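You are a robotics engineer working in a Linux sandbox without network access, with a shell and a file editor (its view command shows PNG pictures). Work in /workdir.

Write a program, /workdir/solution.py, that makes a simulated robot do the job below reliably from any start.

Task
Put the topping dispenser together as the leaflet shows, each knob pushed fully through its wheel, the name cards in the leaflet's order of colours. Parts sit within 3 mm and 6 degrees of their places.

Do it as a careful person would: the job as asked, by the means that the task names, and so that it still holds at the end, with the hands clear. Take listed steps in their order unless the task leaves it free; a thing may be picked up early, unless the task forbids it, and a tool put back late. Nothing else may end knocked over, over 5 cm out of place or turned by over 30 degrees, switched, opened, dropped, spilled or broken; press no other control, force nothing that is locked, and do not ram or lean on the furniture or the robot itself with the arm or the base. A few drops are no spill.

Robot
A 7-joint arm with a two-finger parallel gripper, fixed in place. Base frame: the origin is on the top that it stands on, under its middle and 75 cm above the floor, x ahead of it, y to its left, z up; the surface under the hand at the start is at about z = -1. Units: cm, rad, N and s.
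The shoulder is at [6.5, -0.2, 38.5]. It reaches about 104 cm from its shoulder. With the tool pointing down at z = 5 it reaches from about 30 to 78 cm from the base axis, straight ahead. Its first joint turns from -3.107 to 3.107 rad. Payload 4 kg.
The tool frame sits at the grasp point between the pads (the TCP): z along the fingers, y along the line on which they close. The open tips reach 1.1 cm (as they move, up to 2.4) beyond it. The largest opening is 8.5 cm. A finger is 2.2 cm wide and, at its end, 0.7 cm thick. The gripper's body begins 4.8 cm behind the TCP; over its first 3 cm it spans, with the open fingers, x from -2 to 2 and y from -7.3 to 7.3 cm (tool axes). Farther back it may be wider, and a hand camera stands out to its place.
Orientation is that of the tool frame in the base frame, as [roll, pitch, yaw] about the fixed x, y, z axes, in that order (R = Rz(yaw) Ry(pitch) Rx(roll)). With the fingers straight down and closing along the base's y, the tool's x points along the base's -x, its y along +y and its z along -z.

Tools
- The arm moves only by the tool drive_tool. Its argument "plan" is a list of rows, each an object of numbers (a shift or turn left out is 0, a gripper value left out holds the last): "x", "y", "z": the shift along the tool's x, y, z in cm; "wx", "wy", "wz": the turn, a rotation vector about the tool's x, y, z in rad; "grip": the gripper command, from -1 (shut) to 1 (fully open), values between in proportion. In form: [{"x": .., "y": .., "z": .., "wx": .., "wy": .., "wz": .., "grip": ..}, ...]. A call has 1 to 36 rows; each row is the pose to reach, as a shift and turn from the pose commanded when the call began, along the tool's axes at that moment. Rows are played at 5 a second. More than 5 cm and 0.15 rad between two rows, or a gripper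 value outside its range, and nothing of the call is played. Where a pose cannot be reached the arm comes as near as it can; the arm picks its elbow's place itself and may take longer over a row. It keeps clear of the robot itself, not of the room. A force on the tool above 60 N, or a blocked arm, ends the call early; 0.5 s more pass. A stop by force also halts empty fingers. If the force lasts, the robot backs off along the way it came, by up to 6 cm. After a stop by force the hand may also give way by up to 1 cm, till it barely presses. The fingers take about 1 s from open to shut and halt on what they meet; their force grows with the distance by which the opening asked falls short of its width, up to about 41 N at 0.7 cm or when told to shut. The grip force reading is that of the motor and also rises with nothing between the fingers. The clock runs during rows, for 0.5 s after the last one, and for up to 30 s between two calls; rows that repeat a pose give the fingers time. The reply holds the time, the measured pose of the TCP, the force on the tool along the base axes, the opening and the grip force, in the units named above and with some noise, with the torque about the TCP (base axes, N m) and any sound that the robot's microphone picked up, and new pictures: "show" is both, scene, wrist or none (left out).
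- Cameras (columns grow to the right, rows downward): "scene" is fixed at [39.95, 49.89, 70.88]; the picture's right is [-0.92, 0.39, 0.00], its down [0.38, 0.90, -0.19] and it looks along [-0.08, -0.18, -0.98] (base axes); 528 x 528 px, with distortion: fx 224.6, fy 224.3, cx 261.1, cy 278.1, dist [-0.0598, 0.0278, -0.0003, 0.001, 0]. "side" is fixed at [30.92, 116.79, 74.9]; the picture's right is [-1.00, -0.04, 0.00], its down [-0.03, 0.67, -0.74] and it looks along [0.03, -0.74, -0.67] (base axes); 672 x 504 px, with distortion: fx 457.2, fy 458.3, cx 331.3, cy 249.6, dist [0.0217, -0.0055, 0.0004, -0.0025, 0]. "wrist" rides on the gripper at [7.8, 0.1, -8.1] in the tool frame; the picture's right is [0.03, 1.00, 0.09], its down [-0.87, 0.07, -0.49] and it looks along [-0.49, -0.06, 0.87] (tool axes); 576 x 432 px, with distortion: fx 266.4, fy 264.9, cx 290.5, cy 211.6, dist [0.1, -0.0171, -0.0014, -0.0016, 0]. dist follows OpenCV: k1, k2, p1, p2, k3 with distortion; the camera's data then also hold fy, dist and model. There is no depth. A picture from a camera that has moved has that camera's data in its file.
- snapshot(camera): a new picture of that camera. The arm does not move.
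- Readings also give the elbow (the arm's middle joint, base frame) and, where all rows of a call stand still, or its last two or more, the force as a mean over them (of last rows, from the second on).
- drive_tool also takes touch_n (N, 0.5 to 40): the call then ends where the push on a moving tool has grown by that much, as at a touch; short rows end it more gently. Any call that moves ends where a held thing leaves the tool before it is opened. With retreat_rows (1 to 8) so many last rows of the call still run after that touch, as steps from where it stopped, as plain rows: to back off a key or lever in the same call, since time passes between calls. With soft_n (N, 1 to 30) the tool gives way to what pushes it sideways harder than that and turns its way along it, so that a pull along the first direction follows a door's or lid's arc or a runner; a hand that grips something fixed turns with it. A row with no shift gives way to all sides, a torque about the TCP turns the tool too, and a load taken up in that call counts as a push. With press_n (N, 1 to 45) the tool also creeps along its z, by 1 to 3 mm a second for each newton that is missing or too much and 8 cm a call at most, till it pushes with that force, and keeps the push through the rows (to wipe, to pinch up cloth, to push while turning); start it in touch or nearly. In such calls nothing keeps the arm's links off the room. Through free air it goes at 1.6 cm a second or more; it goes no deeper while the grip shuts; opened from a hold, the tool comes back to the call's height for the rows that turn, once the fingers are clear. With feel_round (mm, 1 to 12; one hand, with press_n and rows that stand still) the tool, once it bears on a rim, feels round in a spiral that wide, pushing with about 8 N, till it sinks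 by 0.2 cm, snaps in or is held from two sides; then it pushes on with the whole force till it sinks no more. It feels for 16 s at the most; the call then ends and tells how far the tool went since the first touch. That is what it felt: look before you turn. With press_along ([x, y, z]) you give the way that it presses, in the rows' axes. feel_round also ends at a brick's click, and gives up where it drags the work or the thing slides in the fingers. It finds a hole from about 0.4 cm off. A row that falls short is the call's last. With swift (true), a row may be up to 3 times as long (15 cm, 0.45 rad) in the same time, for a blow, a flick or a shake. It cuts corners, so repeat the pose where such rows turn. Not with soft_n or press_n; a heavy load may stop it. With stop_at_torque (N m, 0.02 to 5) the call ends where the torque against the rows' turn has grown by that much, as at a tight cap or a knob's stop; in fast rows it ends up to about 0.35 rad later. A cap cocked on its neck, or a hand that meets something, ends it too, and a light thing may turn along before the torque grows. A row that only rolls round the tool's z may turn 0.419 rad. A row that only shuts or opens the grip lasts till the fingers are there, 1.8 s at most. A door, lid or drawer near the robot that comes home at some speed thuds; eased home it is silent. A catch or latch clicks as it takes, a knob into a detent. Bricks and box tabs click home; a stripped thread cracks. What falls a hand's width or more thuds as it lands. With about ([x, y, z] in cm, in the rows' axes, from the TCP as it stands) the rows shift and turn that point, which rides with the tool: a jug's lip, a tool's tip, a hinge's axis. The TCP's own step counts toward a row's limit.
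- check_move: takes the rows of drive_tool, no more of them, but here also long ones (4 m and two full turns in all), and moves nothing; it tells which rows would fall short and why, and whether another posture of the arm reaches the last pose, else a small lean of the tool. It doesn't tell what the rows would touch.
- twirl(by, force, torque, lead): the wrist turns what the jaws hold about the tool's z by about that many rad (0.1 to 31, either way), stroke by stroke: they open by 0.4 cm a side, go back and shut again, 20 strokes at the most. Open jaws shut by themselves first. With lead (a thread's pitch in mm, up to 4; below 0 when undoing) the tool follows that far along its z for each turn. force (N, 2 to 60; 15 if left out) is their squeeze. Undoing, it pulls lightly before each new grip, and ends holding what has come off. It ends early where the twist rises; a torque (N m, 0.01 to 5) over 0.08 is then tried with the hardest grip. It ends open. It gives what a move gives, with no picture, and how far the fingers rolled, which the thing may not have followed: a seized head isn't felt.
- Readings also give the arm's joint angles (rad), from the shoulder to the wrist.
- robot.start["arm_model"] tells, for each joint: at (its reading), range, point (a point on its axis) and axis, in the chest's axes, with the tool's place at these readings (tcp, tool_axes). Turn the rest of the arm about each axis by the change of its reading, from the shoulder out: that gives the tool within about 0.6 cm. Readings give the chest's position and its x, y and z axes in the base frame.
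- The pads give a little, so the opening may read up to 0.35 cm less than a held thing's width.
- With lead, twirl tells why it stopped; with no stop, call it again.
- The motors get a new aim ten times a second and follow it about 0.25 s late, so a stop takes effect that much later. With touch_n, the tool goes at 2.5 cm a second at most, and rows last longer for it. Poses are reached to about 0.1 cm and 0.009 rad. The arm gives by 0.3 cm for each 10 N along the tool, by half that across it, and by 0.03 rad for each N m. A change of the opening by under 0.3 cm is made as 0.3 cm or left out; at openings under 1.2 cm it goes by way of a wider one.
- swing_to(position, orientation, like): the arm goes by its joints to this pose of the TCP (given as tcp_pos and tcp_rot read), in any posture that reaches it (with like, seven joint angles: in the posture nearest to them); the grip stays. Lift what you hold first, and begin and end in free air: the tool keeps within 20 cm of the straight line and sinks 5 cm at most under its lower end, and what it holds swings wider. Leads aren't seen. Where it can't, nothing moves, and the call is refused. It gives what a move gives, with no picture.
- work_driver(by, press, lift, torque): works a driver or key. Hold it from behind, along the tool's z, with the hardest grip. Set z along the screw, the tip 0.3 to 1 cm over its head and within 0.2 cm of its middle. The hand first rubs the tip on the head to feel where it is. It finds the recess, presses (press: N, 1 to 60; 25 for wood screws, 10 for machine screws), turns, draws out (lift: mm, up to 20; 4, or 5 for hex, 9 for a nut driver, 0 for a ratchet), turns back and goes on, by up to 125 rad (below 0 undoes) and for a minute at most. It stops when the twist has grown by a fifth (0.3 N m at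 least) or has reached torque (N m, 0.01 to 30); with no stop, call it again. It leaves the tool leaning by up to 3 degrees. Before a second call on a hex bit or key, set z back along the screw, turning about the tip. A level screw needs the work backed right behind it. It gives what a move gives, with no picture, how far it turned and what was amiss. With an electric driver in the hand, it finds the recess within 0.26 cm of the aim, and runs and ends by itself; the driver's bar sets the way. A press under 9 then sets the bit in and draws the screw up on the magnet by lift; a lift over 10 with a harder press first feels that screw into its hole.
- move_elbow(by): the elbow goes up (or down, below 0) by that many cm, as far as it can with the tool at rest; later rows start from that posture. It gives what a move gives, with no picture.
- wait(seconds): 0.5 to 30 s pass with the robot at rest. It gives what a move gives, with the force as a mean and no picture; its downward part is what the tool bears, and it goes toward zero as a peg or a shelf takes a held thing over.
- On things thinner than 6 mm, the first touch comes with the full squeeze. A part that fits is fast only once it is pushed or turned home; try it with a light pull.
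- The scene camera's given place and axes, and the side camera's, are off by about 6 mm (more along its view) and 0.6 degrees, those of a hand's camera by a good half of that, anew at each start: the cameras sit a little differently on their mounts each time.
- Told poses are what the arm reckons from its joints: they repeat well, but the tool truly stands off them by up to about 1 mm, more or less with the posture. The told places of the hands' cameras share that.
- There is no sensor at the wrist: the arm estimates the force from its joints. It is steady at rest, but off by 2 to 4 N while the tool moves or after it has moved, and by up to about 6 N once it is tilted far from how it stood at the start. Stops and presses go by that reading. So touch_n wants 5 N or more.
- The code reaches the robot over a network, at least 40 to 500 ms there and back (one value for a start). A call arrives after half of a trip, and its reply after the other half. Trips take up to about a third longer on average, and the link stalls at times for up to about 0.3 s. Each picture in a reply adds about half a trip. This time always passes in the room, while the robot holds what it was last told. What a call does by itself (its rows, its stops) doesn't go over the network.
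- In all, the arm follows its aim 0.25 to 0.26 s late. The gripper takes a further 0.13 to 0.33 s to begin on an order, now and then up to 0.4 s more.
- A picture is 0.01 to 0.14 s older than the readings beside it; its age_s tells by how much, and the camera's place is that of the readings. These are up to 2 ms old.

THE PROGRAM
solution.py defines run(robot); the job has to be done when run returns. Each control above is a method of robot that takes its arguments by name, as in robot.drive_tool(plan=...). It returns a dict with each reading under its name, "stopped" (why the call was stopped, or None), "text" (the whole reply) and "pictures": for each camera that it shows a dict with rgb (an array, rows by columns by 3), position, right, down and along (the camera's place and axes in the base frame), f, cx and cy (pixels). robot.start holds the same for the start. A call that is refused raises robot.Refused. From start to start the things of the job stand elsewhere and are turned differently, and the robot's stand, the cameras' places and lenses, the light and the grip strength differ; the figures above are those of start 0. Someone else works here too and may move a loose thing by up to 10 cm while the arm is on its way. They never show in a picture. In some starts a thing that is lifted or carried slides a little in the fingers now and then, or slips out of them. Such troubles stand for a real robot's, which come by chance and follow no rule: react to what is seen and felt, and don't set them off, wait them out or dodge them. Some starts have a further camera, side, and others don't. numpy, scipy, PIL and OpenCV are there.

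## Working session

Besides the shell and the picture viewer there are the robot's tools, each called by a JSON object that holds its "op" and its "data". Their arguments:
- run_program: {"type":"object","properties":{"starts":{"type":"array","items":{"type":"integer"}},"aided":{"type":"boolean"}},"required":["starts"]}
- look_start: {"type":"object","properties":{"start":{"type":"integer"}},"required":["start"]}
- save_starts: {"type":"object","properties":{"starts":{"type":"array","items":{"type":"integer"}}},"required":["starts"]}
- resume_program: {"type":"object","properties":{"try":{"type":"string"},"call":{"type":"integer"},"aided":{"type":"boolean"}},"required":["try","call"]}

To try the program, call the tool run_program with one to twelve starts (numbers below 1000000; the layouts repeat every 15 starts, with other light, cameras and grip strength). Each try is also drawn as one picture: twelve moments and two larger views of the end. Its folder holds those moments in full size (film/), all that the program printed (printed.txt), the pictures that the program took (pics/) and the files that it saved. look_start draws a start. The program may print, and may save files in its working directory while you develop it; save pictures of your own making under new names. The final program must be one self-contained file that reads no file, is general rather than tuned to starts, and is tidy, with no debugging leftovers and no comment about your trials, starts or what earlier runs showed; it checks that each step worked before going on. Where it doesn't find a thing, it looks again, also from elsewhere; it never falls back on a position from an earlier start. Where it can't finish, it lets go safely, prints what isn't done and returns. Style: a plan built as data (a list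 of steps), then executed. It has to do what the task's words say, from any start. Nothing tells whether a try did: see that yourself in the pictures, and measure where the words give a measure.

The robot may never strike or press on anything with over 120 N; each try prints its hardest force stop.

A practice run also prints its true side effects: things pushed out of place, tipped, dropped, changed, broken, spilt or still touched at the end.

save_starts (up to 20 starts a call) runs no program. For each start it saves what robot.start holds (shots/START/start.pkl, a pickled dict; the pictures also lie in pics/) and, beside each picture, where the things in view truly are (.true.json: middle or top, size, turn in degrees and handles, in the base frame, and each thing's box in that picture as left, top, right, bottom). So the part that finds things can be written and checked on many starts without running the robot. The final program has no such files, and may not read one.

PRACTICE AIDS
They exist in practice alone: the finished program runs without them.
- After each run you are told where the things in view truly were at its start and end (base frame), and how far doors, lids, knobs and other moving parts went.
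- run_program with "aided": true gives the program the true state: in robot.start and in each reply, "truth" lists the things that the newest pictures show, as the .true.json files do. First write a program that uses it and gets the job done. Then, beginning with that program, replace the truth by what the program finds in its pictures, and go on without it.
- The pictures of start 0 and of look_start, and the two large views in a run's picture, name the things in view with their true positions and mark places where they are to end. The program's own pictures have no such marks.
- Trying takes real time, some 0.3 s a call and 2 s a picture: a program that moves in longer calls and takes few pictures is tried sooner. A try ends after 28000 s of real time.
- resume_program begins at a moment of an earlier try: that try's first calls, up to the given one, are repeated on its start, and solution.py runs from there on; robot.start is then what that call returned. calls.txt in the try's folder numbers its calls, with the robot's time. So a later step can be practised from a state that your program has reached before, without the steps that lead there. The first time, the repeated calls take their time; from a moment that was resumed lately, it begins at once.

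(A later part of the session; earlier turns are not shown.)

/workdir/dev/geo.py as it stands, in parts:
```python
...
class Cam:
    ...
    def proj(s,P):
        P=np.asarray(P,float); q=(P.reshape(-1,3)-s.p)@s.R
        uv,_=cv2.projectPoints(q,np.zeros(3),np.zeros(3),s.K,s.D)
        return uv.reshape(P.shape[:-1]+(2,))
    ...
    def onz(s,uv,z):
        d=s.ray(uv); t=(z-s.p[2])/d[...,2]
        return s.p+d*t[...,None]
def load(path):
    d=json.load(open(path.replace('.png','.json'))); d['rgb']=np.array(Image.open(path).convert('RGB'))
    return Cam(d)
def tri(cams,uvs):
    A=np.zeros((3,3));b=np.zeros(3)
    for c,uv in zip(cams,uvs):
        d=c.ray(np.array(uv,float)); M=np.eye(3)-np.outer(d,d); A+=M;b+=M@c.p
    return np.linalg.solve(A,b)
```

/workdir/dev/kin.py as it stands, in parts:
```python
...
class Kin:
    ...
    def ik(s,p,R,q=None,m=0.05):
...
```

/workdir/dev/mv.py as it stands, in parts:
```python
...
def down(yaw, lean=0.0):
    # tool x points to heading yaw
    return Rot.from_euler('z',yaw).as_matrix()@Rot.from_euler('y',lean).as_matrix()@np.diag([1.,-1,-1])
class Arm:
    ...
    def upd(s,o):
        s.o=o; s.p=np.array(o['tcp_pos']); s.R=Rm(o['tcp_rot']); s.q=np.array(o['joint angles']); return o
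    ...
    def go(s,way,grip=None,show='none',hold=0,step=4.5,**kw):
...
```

View /workdir/v/a.png

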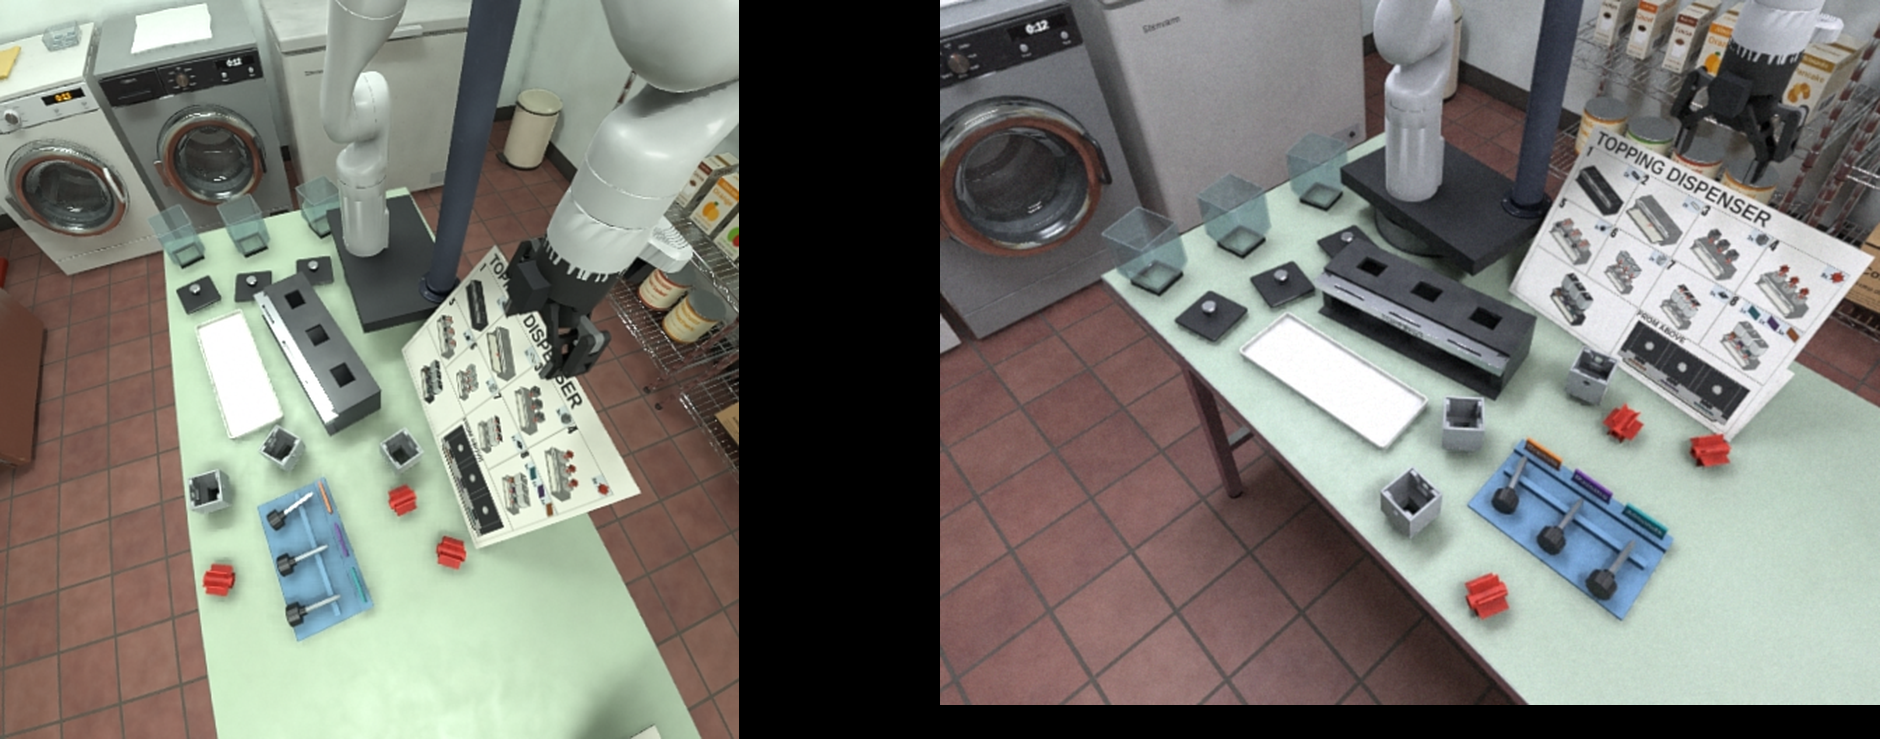

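```bash
cd /workdir && python3 -c "
import sys; sys.path.insert(0,'dev')
from geo import *
a=load('shots/14/pics/000_side.png'); b=load('shots/14/pics/000_scene.png')
f=lambda x,y:((x-940)/1.4,y/1.4); g=lambda x,y:(x/1.4,y/1.4)
print('wheel',tri([a,b],[f(1487,596),g(219,579)]),'lid',tri([a,b],[f(1347,237),g(313,262)]),'hop',a.onz(f(1321,196),0.5))
print('plate',tri([a,b],[f(1471,262),g(363,324)]),tri([a,b],[f(1341,168),g(327,210)]), a.onz(f(1390,135),10), b.onz(g(412,196),10),'pole',b.onz(g(436,290),10.5))
print('leaf',a.onz(f(1510,292),-.3),a.onz(f(1732,435),-.3),tri([a,b],[f(1872,256),g(639,492)]),tri([a,b],[f(1600,127),g(495,246)]))
"
cat > solution.py <<'EOF'
import sys,os,time
sys.path.insert(0,'/workdir/dev')
from mv import *
from kin import Kin
def run(robot):
    a=Arm(robot); k=Kin(robot.start)
    T=-0.3; rad=np.radians
    def swing(p,R):
        p=np.array(p,float)
        q,e=k.ik(p,R)
        if e>0.1: print('unreachable',p,e); return False
        t=a.o['time']; w=time.time()
        try: o=a.upd(robot.swing_to(position=[float(x) for x in p],orientation=[float(x) for x in Rot.from_matrix(R).as_euler('xyz')],like=[float(x) for x in q]))
        except robot.Refused as x: print('refused',x); return False
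        print('swing',round(o['time']-t,1),round(time.time()-w,1),np.round(q,2),np.round(a.q-q,2),np.round(a.p-p,2),o['stopped']); return True
    n=[0]
    def snap(name,cam):
        o=a.upd(robot.snapshot(camera=cam)); n[0]+=1
        pickle.dump(o,open(f'm_{n[0]:02d}_{name}.pkl','wb'))
    def via(p,R,hz=17):
        if a.p[2]<hz: a.go([([a.p[0],a.p[1],hz],None)])
        ok=swing([p[0],p[1],max(hz+3,p[2])],R)
        if ok and p[2]<hz+3: a.go([(p,R)],hold=2)
        return ok
    def shot(name,cam,head,lean):
        R=down(rad(head),rad(lean)); p=np.array(cam,float)-R@a.cp
        if k.ik(p,R)[1]>0.1: print('skip',name); return
        if via(p,R): snap(name,'wrist')
    S=robot.start['pictures']['side']; sp=np.array(S['position']); sr,sd,sa=[np.array(S[x]) for x in('right','down','along')]
    def side(name,dist,off,spins,tilt=0):
        for sp_ in spins:
            R=np.array([sr,np.cross(sd,sr),sd]).T; u,_,vt=np.linalg.svd(R); R=Rot.from_rotvec(sr*rad(tilt)).as_matrix()@u@vt@Rot.from_euler('z',rad(sp_)).as_matrix()
            if swing(sp+sa*dist+R[:,2]*off,R): snap(f'{name}{sp_}','side')
    def grip(g):
        a.go([(a.p,None)],grip=g,hold=4); print('grip',g,a.o['gripper_width'],a.o['grip_force'])
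    a.go([(a.p+[15,0,5],None)],grip=1)
    side('open',42,10,[0,90])
    for g in (0.35,-0.2,-1):
        grip(g); snap(f'g{g}','side')
    side('shut',42,10,[0])
    via([40,18,12],down(rad(100)))
    for g in (-1,-0.7,-0.2,0.35,0.7,1):
        grip(g); snap(f'fing{g}','wrist')
    def pick(name,p,head,g,shows):
        R=down(rad(head)); grip(g)
        via(p,R); snap(name+'_pre','wrist'); grip(-1); a.go([(a.p+[0,0,15],None)],hold=2); snap(name+'_held','wrist'); print(a.o['text'])
        for d,off,sp_,t in shows: side(name,d,off,sp_,t)
        snap(name+'_held2','wrist')
        via(np.array(p)+[0,0,0.1],R); grip(g)
    # stand
    c=np.array([22.5,20.6]); l=np.array([np.cos(rad(105)),np.sin(rad(105))]); f=np.array([l[1],-l[0]])
    shot('stand',[*(c+3*f),42],15,0)
    shot('stand',[*(c+10*l+2*f),21],15,5)
    shot('stand',[*(c+10*l+9*f),19],15,10)
    shot('stand',[*(c+0*l+10*f),21],15,15)
    shot('stand',[*(c+22*l+4*f),21],105,5)
    shot('stand',[*(c+10*l+21*f),12],15,45)
    shot('stand',[*(c-10*l+21*f),12],15,45)
    shot('stand',[*(c+8*l+0*f),24],195,-5)
    shot('chute',[46.3,44.1,17],181,-8)
    shot('chute',[46.3,44.1,17],91,-8)
    shot('chute',[51,44.1,16],1,0)
    shot('chute',[41,44.1,16],181,0)
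    shot('chute',[46.3,50,16],91,0)
    shot('knob',[32.7,58.6,14],8,-5)
    shot('knob',[32.7,58.6,14],98,-5)
    pick('chute',[46.3,44.1,T+5.2],1,1,[(33,0,[0,90],0),(35,-2,[0],35)])
    h=np.array([np.cos(rad(8)),np.sin(rad(8))])
    pick('knob',[*(np.array([32.7,58.6])+3.3*h),T+3.2],188,0.3,[(33,0,[0,90,-90],0)])
    h=np.array([np.cos(rad(19)),np.sin(rad(19))])
    shot('hopper',[48.6,-19.6,26],19,-5)
    shot('hopper',[48.6,-19.6,26],109,-5)
    pick('hopper',[*(np.array([48.6,-19.6])-4.2*h),T+11],109,-0.4,[(35,-5,[0,90],0),(38,-5,[0],35)])
    shot('lid',[46.5,-4.9,16],16,-5)
    pick('lid',[46.5,-4.9,T+4.0],16,0.1,[(33,0,[0,90],0),(35,-2,[0],45)])
    pick('card',[26.1,57.7,T+3.6],6,0.7,[(33,0,[90],0)])
    a.go([(a.p+[0,0,15],None)])
EOF
```

```text
wheel [47.14598998 58.28492611  3.08311608] lid [18.35742882 -3.27486446  4.39237786] hop [ 11.54401615 -19.94074834   0.5       ]
plate [12.62935708 21.73057286 10.98232662] [ 12.31610799 -11.53764064  11.72269353] [ -3.31945776 -15.70246378  10.        ] [ -9.30967343 -13.17640288  10.        ] pole [-4.16746865 17.23946592 10.5       ]
leaf [ 3.35459828 23.59211673 -0.3       ] [ 1.98570386 65.1952765  -0.3       ] [-9.95657265 65.3782798  26.95606243] [-8.73441067 25.59598648 28.10369889]
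```

{"op": "run_program", "data": {"starts": [14]}}

```text
start 14: the program crashed; ended at 5 s after 3 calls; force stops 0; side effects: none; picture: runs/006_start14/film.png
truly, at the start (base frame, cm): topping dispenser stand middle [22.5, 20.6, 4.0], turned 105.0 degrees; crumb catcher middle [39.7, 18.6, 0.5], turned 100.0 degrees; granola name card middle [27.1, 50.2, 1.8], turned -82.0 degrees; wheel chute middle [11.9, 46.4, 3.0], turned 108.0 degrees; portion wheel middle [14.1, 54.2, 1.8], turned 97.0 degrees; dispenser knob middle [33.2, 50.3, 2.0], turned 111.0 degrees; topping hopper middle [48.6, -19.6, 5.5], turned 109.0 degrees; hopper lid middle [46.5, -4.9, 1.4], turned 106.0 degrees; raisins name card middle [26.1, 57.7, 1.8], turned 96.0 degrees; wheel chute middle [32.5, 39.8, 3.0], turned 45.0 degrees; portion wheel middle [8.8, 64.8, 1.8], turned 58.0 degrees; dispenser knob middle [32.7, 58.6, 2.0], turned 98.0 degrees; topping hopper middle [32.0, -18.2, 5.5], turned 105.0 degrees; hopper lid middle [33.2, -3.4, 1.4], turned 81.0 degrees; almonds name card middle [25.1, 65.2, 1.8], turned -82.0 degrees; wheel chute middle [46.3, 44.1, 3.0], turned 91.0 degrees
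truly, at the end (base frame, cm): topping dispenser stand middle [22.5, 20.6, 4.0], turned 105.0 degrees; crumb catcher middle [39.7, 18.6, 0.5], turned 100.0 degrees; granola name card middle [27.1, 50.2, 1.8], turned -82.0 degrees; wheel chute middle [11.9, 46.4, 3.0], turned 108.0 degrees; portion wheel middle [14.1, 54.2, 1.8], turned 97.0 degrees; dispenser knob middle [33.2, 50.3, 2.0], turned 111.0 degrees; topping hopper middle [48.6, -19.6, 5.5], turned 109.0 degrees; hopper lid middle [46.5, -4.9, 1.4], turned 106.0 degrees; raisins name card middle [26.1, 57.7, 1.8], turned 96.0 degrees; wheel chute middle [32.5, 39.8, 3.0], turned 45.0 degrees; portion wheel middle [8.8, 64.8, 1.8], turned 58.0 degrees; dispenser knob middle [32.7, 58.6, 2.0], turned 98.0 degrees; topping hopper middle [32.0, -18.2, 5.5], turned 105.0 degrees; hopper lid middle [33.2, -3.4, 1.4], turned 81.0 degrees; almonds name card middle [25.1, 65.2, 1.8], turned -82.0 degrees; wheel chute middle [46.3, 44.1, 3.0], turned 91.0 degrees
swing 3.2 1.7 [ 0.8   0.73  0.    0.99 -0.05  0.57  1.64] [-0.01  0.   -0.02  0.    0.03 -0.   -0.02] [-0.    0.03 -0.02] None
Traceback (most recent call last):
  File "solution.py", line 37, in run
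    side('open',42,10,[0,90])
    ~~~~^^^^^^^^^^^^^^^^^^^^^
  File "solution.py", line 33, in side
    if swing(sp+sa*dist+R[:,2]*off,R): snap(f'{name}{sp_}','side')
                                       ~~~~^^^^^^^^^^^^^^^^^^^^^^^
  File "solution.py", line 18, in snap
    o=a.upd(robot.snapshot(camera=cam)); n[0]+=1
  File "/workdir/dev/mv.py", line 16, in upd
    s.o=o; s.p=np.array(o['tcp_pos']); s.R=Rm(o['tcp_rot']); s.q=np.array(o['joint angles']); return o
                        ~^^^^^^^^^^^
KeyError: 'tcp_pos'
```

```bash
cd /workdir && sed -i "s/o=a.upd(robot.snapshot(camera=cam)); n\[0\]+=1/o=dict(a.o); o['pictures']=robot.snapshot(camera=cam)['pictures']; n[0]+=1/" solution.py && grep -n snapshot solution.py
```

```text
18:        o=dict(a.o); o['pictures']=robot.snapshot(camera=cam)['pictures']; n[0]+=1
```

{"op": "run_program", "data": {"starts": [14]}}

```text
start 14: the program ran to its end; ended at 328 s after 173 calls; force stops 2, the hardest at 83 N; side effects: td chute2 on the floor; picture: runs/007_start14/film.png
truly, at the start (base frame, cm): topping dispenser stand middle [22.5, 20.6, 4.0], turned 105.0 degrees; crumb catcher middle [39.7, 18.6, 0.5], turned 100.0 degrees; granola name card middle [27.1, 50.2, 1.8], turned -82.0 degrees; wheel chute middle [11.9, 46.4, 3.0], turned 108.0 degrees; portion wheel middle [14.1, 54.2, 1.8], turned 97.0 degrees; dispenser knob middle [33.2, 50.3, 2.0], turned 111.0 degrees; topping hopper middle [48.6, -19.6, 5.5], turned 109.0 degrees; hopper lid middle [46.5, -4.9, 1.4], turned 106.0 degrees; raisins name card middle [26.1, 57.7, 1.8], turned 96.0 degrees; wheel chute middle [32.5, 39.8, 3.0], turned 45.0 degrees; portion wheel middle [8.8, 64.8, 1.8], turned 58.0 degrees;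 dispenser knob middle [32.7, 58.6, 2.0], turned 98.0 degrees; topping hopper middle [32.0, -18.2, 5.5], turned 105.0 degrees; hopper lid middle [33.2, -3.4, 1.4], turned 81.0 degrees; almonds name card middle [25.1, 65.2, 1.8], turned -82.0 degrees; wheel chute middle [46.3, 44.1, 3.0], turned 91.0 degrees
truly, at the end (base frame, cm): topping dispenser stand middle [22.5, 20.6, 4.0], turned 105.0 degrees; crumb catcher middle [39.7, 18.6, 0.5], turned 100.0 degrees; granola name card middle [27.1, 50.2, 1.8], turned -83.0 degrees; wheel chute middle [11.9, 46.4, 3.0], turned 108.0 degrees; portion wheel middle [14.1, 54.2, 1.8], turned 97.0 degrees; dispenser knob middle [33.0, 50.3, 2.0], turned 111.0 degrees; topping hopper middle [48.7, -19.6, 5.5], turned 109.0 degrees; hopper lid middle [44.9, -5.4, 1.4], turned 104.0 degrees; raisins name card middle [25.9, 57.9, 1.8], turned 97.0 degrees; wheel chute middle [32.5, 39.8, 3.0], turned 45.0 degrees; portion wheel middle [8.8, 64.8, 1.8], turned 58.0 degrees; dispenser knob middle [36.1, 63.6, 1.2], turned 35.0 degrees; topping hopper middle [32.0, -18.2, 5.5], turned 105.0 degrees; hopper lid middle [33.2, -3.4, 1.4], turned 81.0 degrees; almonds name card middle [24.7, 65.4, 1.8], turned -83.0 degrees; wheel chute middle [124.6, 51.9, -71.0], turned 78.0 degrees
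  0.01 -0.01 -0.  ] [-0.   -0.03 -0.02] None
unreachable [58.43022601 55.43767132 59.16657965] 43.07064382245431
swing 8.0 11.7 [-0.5   0.57 -0.    1.83 -0.    0.75  2.4 ] [-0.02  0.   -0.04 -0.01  0.03  0.01 -0.03] [ 0.02 -0.01  0.01] None
STOP stopped in row 4: the force on the tool passed its limit at 73 N (the readings are from after the stop); the commanded pose is now the measured one
grip -0.4 5.95 26.6
swing 5.9 9.1 [-0.24  0.37 -0.    2.23 -0.1   0.47  0.6 ] [-0.   -0.    0.    0.   -0.   -0.    0.01] [ 0.08  0.01 -0.01] None
grip 0.1 5.93 27.0
swing 1.8 2.6 [-0.12  0.51 -0.    1.93 -0.    0.69  0.4 ] [ 0.01 -0.    0.02  0.   -0.02 -0.    0.02] [-0.04 -0.01  0.02] None
grip -1 5.95 26.8
time: 283.1
tcp_pos: [46.52, -4.93, 18.7]
tcp_rot: [3.138, 0.002, 0.281]
force: [-0.4, -0.3, -2.2]
mean force: [-0.5, -0.17, -1.83]
moment: [0.1, -0.02, 0.08]
gripper_width: 5.95
grip_force: 26.6
joint angles: [-0.113, 0.539, 0.012, 1.946, -0.003, 0.656, 0.408]
elbow: [27.41, -3.01, 74.59]
joints allow a turn about the tool's z of: [4.538, -3.665]
chest position: [-0.01, 0.0, 38.49]
chest axes: [[1.0, 0.0, 0.0], [0.0, 1.0, 0.0], [0.0, 0.0, 1.0]]
heard: thud
stops so far: 2, the hardest at 83 N
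swing 5.1 6.6 [ 0.8   0.7   0.    0.62 -0.03  0.97  1.61] [-0.    0.   -0.02 -0.    0.03  0.   -0.01] [-0.06  0.07 -0.05] None
refused it found no way there; nothing moved
unreachable [60.45811148 57.6975043  58.56456976] 53.15322365443386
swing 5.4 7.1 [-0.12  0.51 -0.    1.93 -0.    0.69  0.4 ] [ 0.01 -0.    0.02  0.   -0.01  0.    0.02] [-0.02  0.01  0.03] None
grip 0.1 6.47 25.5
grip 0.7 7.23 0.0
swing 5.2 3.0 [ 1.23  0.9   0.    1.13  0.    1.12 -1.13] [ 0.01  0.    0.01 -0.   -0.01  0.    0.01] [-0.06  0.01 -0.05] None
grip -1 5.59 27.9
time: 313.6
tcp_pos: [26.21, 57.75, 18.38]
tcp_rot: [-3.141, 0.002, 0.101]
force: [-0.3, 1.3, -0.5]
mean force: [-0.22, 0.81, -0.14]
moment: [-0.33, -0.03, 0.15]
gripper_width: 5.59
grip_force: 27.3
joint angles: [1.239, 0.916, 0.019, 1.141, -0.019, 1.084, -1.119]
elbow: [17.4, 31.41, 64.11]
joints allow a turn about the tool's z of: [2.443, -4.712]
chest position: [-0.01, 0.0, 38.49]
chest axes: [[1.0, 0.0, 0.0], [0.0, 1.0, 0.0], [0.0, 0.0, 1.0]]
stops so far: 2, the hardest at 83 N
swing 4.4 4.6 [ 0.8   0.7   0.    0.62 -0.03  0.97  0.04] [-0.01 -0.   -0.03  0.    0.03 -0.   -0.01] [ 0.02 -0.03  0.03] None
swing 4.6 5.3 [ 1.23  0.9   0.    1.13  0.    1.12 -1.13] [ 0.  0.  0. -0.  0.  0. -0.] [-0.02 -0.03 -0.06] None
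grip 0.7 7.28 0.0
```

```bash
cd /workdir && grep -E "swing|STOP|unreach|skip|refus|grip |heard" runs/007_start14/printed.txt | cut -c1-110 | awk '{ if ($1=="swing") printf "sw(%s,%s) ", $2,$3; else print "\n" $0}' | grep -v '^$'; ls runs/007_start14/*.pkl | xargs -n1 basename | tr '\n' ' '; cat >> dev/geo.py <<'EOF'
import glob
def pk(run,n):
    f=glob.glob(f'/workdir/runs/{run}*/m_{n:02d}_*.pkl')[0]
    o=pickle.load(open(f,'rb')); c=Cam(list(o['pictures'].values())[0]); c.o=o
    c.tp=np.array(o['tcp_pos']); c.tR=Rot.from_euler('xyz',o['tcp_rot']).as_matrix(); c.name=f.split('/')[-1]
    return c
def mont(ims,cols,sc,out):
    ims=[cv2.resize(i,None,fx=sc,fy=sc,interpolation=cv2.INTER_CUBIC) if sc!=1 else i for i in ims]
    w=max(i.shape[1] for i in ims);h=max(i.shape[0] for i in ims)
    W=np.zeros((h*((len(ims)+cols-1)//cols),w*cols,3),np.uint8)
    for k,i in enumerate(ims): W[h*(k//cols):h*(k//cols)+i.shape[0],w*(k%cols):w*(k%cols)+i.shape[1]]=i
    Image.fromarray(W).save('/workdir/v/'+out)
def plane(c,o,u,v,ur,vr,s=40,grid=1.0,gamma=1.0):
    # rectified view on plane o+u*a+v*b, with a cm grid on the borders
    a=np.arange(ur[0],ur[1],1/s);b=np.arange(vr[0],vr[1],1/s)
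    P=np.array(o)+a[None,:,None]*np.array(u)+b[:,None,None]*np.array(v)
    uv=c.proj(P).astype(np.float32)
    im=cv2.remap(c.rgb,uv[...,0],uv[...,1],cv2.INTER_CUBIC)
    if gamma!=1: im=(255*(im/255.)**gamma).astype(np.uint8)
    for x in np.arange(np.ceil(ur[0]/grid)*grid,ur[1],grid):
        for y in np.arange(np.ceil(vr[0]/grid)*grid,vr[1],grid):
            cv2.drawMarker(im,(int(round((x-ur[0])*s)),int(round((y-vr[0])*s))),(255,0,255) if abs(x)<1e-6 or abs(y)<1e-6 else (255,255,0),cv2.MARKER_CROSS,5,1)
        cv2.putText(im,f'{x:g}',(int((x-ur[0])*s)-4,12),0,0.4,(255,0,0),1)
    for y in np.arange(np.ceil(vr[0]/grid)*grid,vr[1],grid): cv2.putText(im,f'{y:g}',(1,int((y-vr[0])*s)+4),0,0.4,(255,0,0),1)
    return im
EOF
python3 -c "
import sys; sys.path.insert(0,'dev')
from geo import *
ims=[]
for n in range(1,7):
    c=pk('007',n); print(c.name,c.o['gripper_width'])
    ax=0 if abs(c.tR[:,0]@c.R[:,0])>.8 else 1
    ims.append(plane(c,c.tp,c.tR[:,ax],c.tR[:,2],(-12,12),(-26,4),s=25))
mont(ims,3,1,'a.png')
"
```

```text
sw(3.0,1.4) sw(5.4,2.7) 
grip 0.35 5.72 0.0
grip -0.2 3.43 0.1
grip -1 0.0 21.8
sw(5.4,2.9) sw(3.5,1.9) 
grip -1 0.0 21.0
grip -0.7 1.27 0.0
grip -0.2 3.41 0.0
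grip 0.35 5.8 0.1
grip 0.7 7.28 0.2
grip 1 8.48 0.1
sw(6.5,3.8) sw(2.3,1.3) sw(1.6,0.9) sw(1.6,0.9) sw(3.6,1.9) sw(3.5,2.0) sw(1.8,1.0) sw(8.3,5.1) sw(4.1,2.1) sw(5.0,2.8) sw(6.2,3.4) sw(10.0,5.6) sw(5.4,2.9) sw(6.4,3.4) sw(6.3,4.6) 
grip 1 8.48 0.1
sw(5.8,2.9) 
grip -1 5.59 28.9
sw(8.6,8.4) 
refused it found no way there; nothing moved
unreachable [60.22805041 57.44108853 58.51115186] 47.81455110710818
sw(8.7,6.6) 
grip 1 8.48 0.1
grip 0.3 5.59 0.1
sw(9.4,9.2) 
grip -1 6.37 26.0
sw(2.7,3.4) 
refused it found no way there; nothing moved
unreachable [61.4266 58.7767 58.0742] 2.7941872546822535
sw(3.0,3.7) 
grip 0.3 5.77 16.5
sw(5.2,8.3) sw(5.0,7.8) 
grip -0.4 5.77 28.0
sw(1.7,2.8) 
STOP stopped in row 4: the force on the tool passed its limit at 83 N (the readings are from after the stop); 
grip -1 5.95 27.5
sw(4.3,6.0) sw(5.7,8.2) 
unreachable [58.43022601 55.43767132 59.16657965] 43.07064382245431
sw(8.0,11.7) 
STOP stopped in row 4: the force on the tool passed its limit at 73 N (the readings are from after the stop); 
grip -0.4 5.95 26.6
sw(5.9,9.1) 
grip 0.1 5.93 27.0
sw(1.8,2.6) 
grip -1 5.95 26.8
heard: thud
sw(5.1,6.6) 
refused it found no way there; nothing moved
unreachable [60.45811148 57.6975043  58.56456976] 53.15322365443386
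sw(5.4,7.1) 
grip 0.1 6.47 25.5
grip 0.7 7.23 0.0
sw(5.2,3.0) 
grip -1 5.59 27.9
sw(4.4,4.6) sw(4.6,5.3) 
grip 0.7 7.28 0.0
m_01_open0.pkl m_02_open90.pkl m_03_g0.35.pkl m_04_g-0.2.pkl m_05_g-1.pkl m_06_shut0.pkl m_07_fing-1.pkl m_08_fing-0.7.pkl m_09_fing-0.2.pkl m_10_fing0.35.pkl m_11_fing0.7.pkl m_12_fing1.pkl m_13_stand.pkl m_14_stand.pkl m_15_stand.pkl m_16_stand.pkl m_17_stand.pkl m_18_stand.pkl m_19_stand.pkl m_20_stand.pkl m_21_chute.pkl m_22_chute.pkl m_23_chute.pkl m_24_chute.pkl m_25_chute.pkl m_26_knob.pkl m_27_knob.pkl m_28_chute_pre.pkl m_29_chute_held.pkl m_30_chute0.pkl m_31_chute_held2.pkl m_32_knob_pre.pkl m_33_knob_held.pkl m_34_knob0.pkl m_35_knob_held2.pkl m_36_hopper.pkl m_37_hopper.pkl m_38_hopper_pre.pkl m_39_hopper_held.pkl m_40_hopper0.pkl m_41_hopper90.pkl m_42_hopper_held2.pkl m_43_lid.pkl m_44_lid_pre.pkl m_45_lid_held.pkl m_46_lid0.pkl m_47_lid_held2.pkl m_48_card_pre.pkl m_49_card_held.pkl m_50_card90.pkl m_51_card_held2.pkl m_01_open0.pkl 8.53
m_02_open90.pkl 8.53
m_03_g0.35.pkl 5.72
m_04_g-0.2.pkl 3.43
m_05_g-1.pkl 0.0
m_06_shut0.pkl 0.0
```

View /workdir/v/a.png

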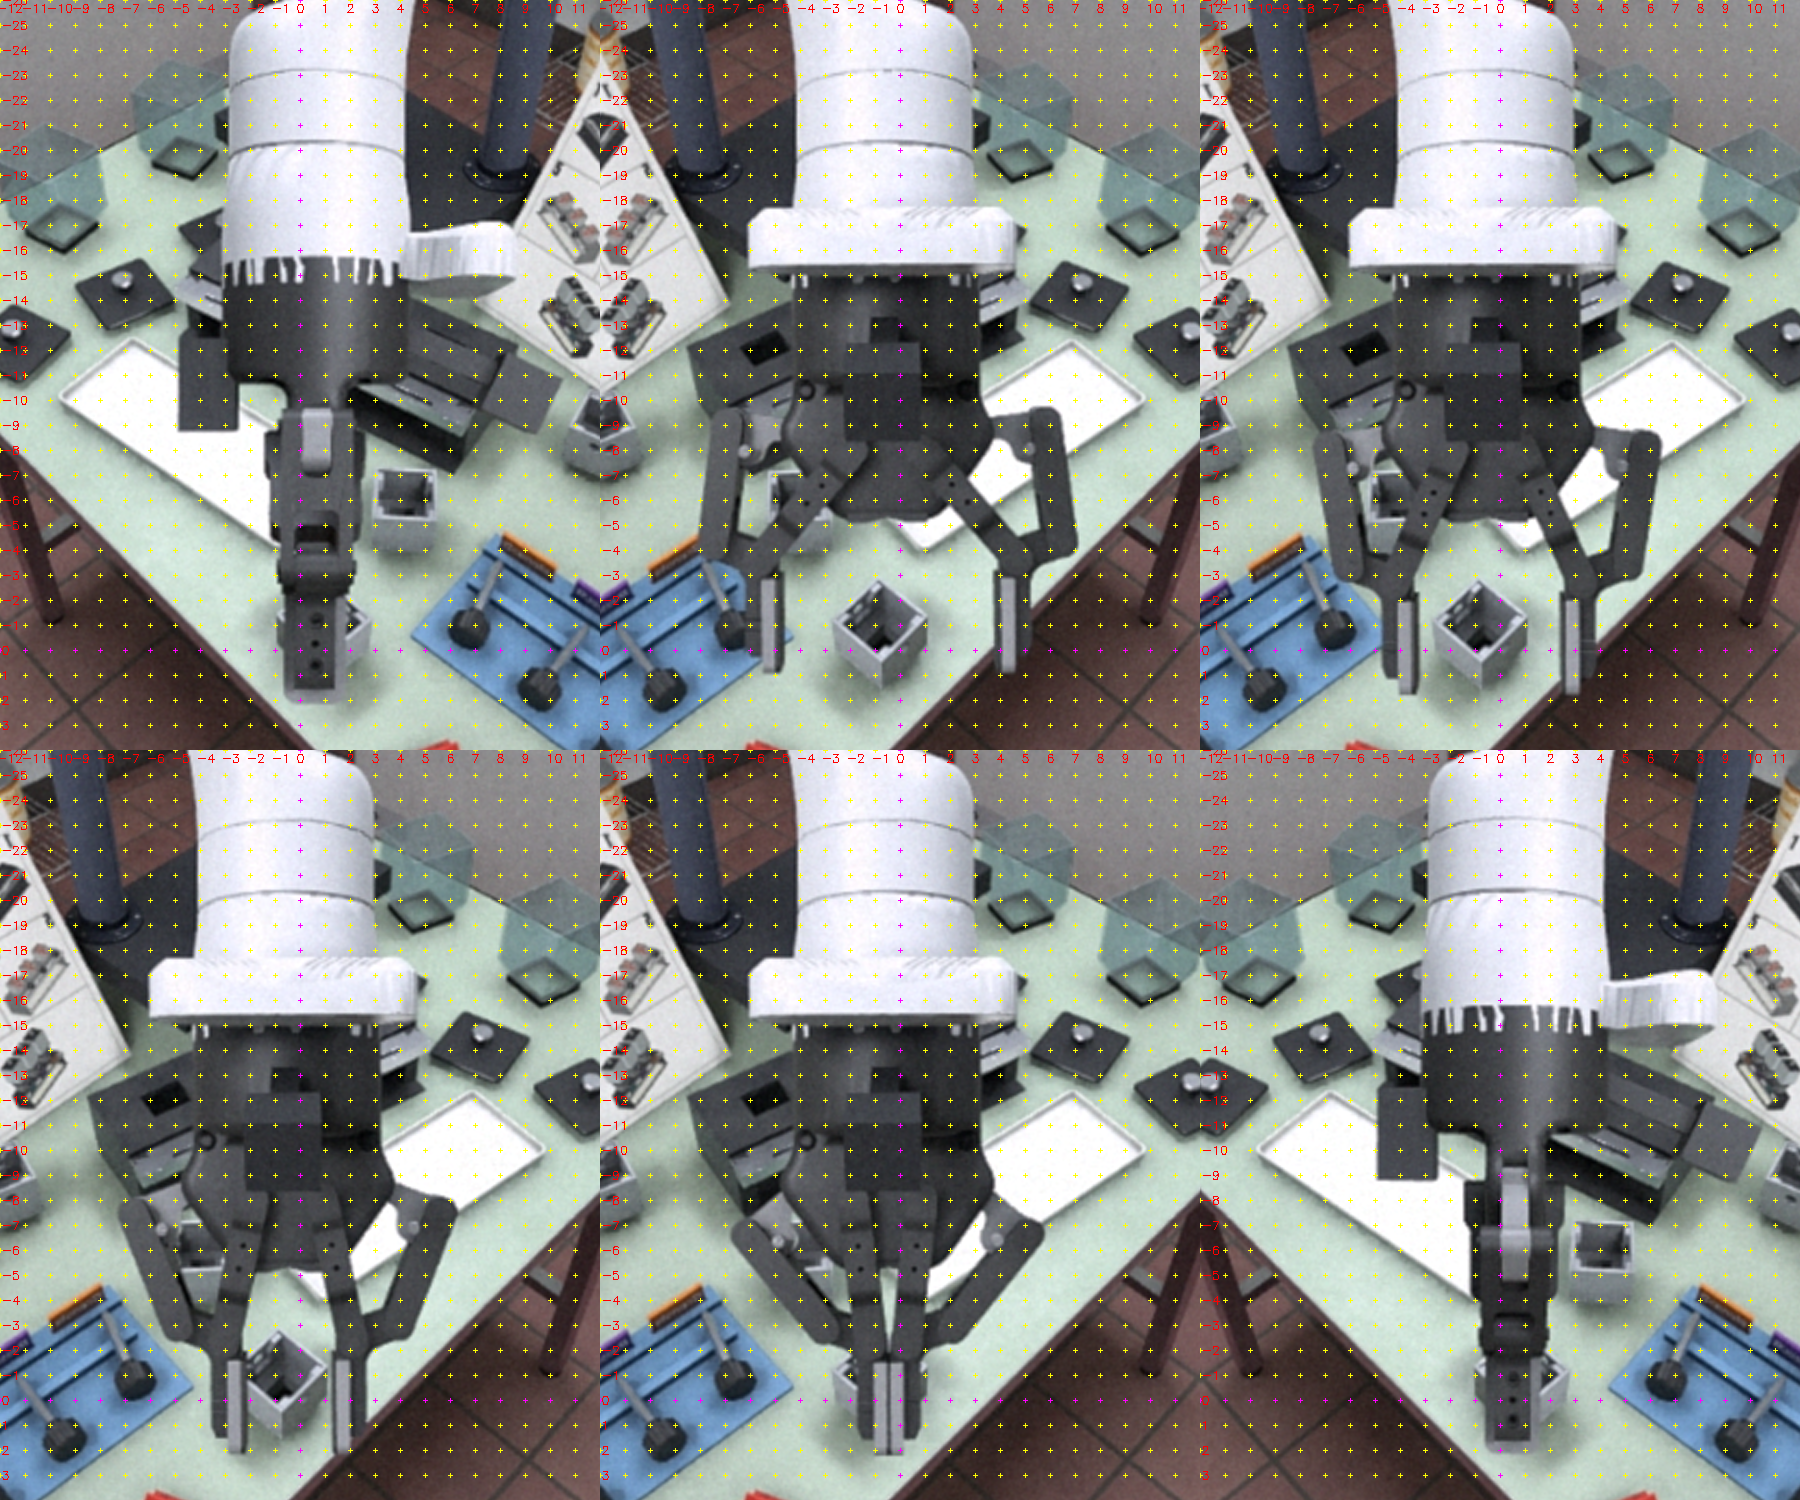

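```bash
cd /workdir && python3 -c "
import sys; sys.path.insert(0,'dev')
from geo import *
mont([pk('007',n).rgb for n in (7,9,12,13,14,15,16,17,18,19,20,21)],3,1.1,'a.png')
mont([pk('007',n).rgb for n in (22,23,24,25,26,27,28,29,31,48,49,51)],3,1.1,'b.png')
"
```

```text
(no output)
```

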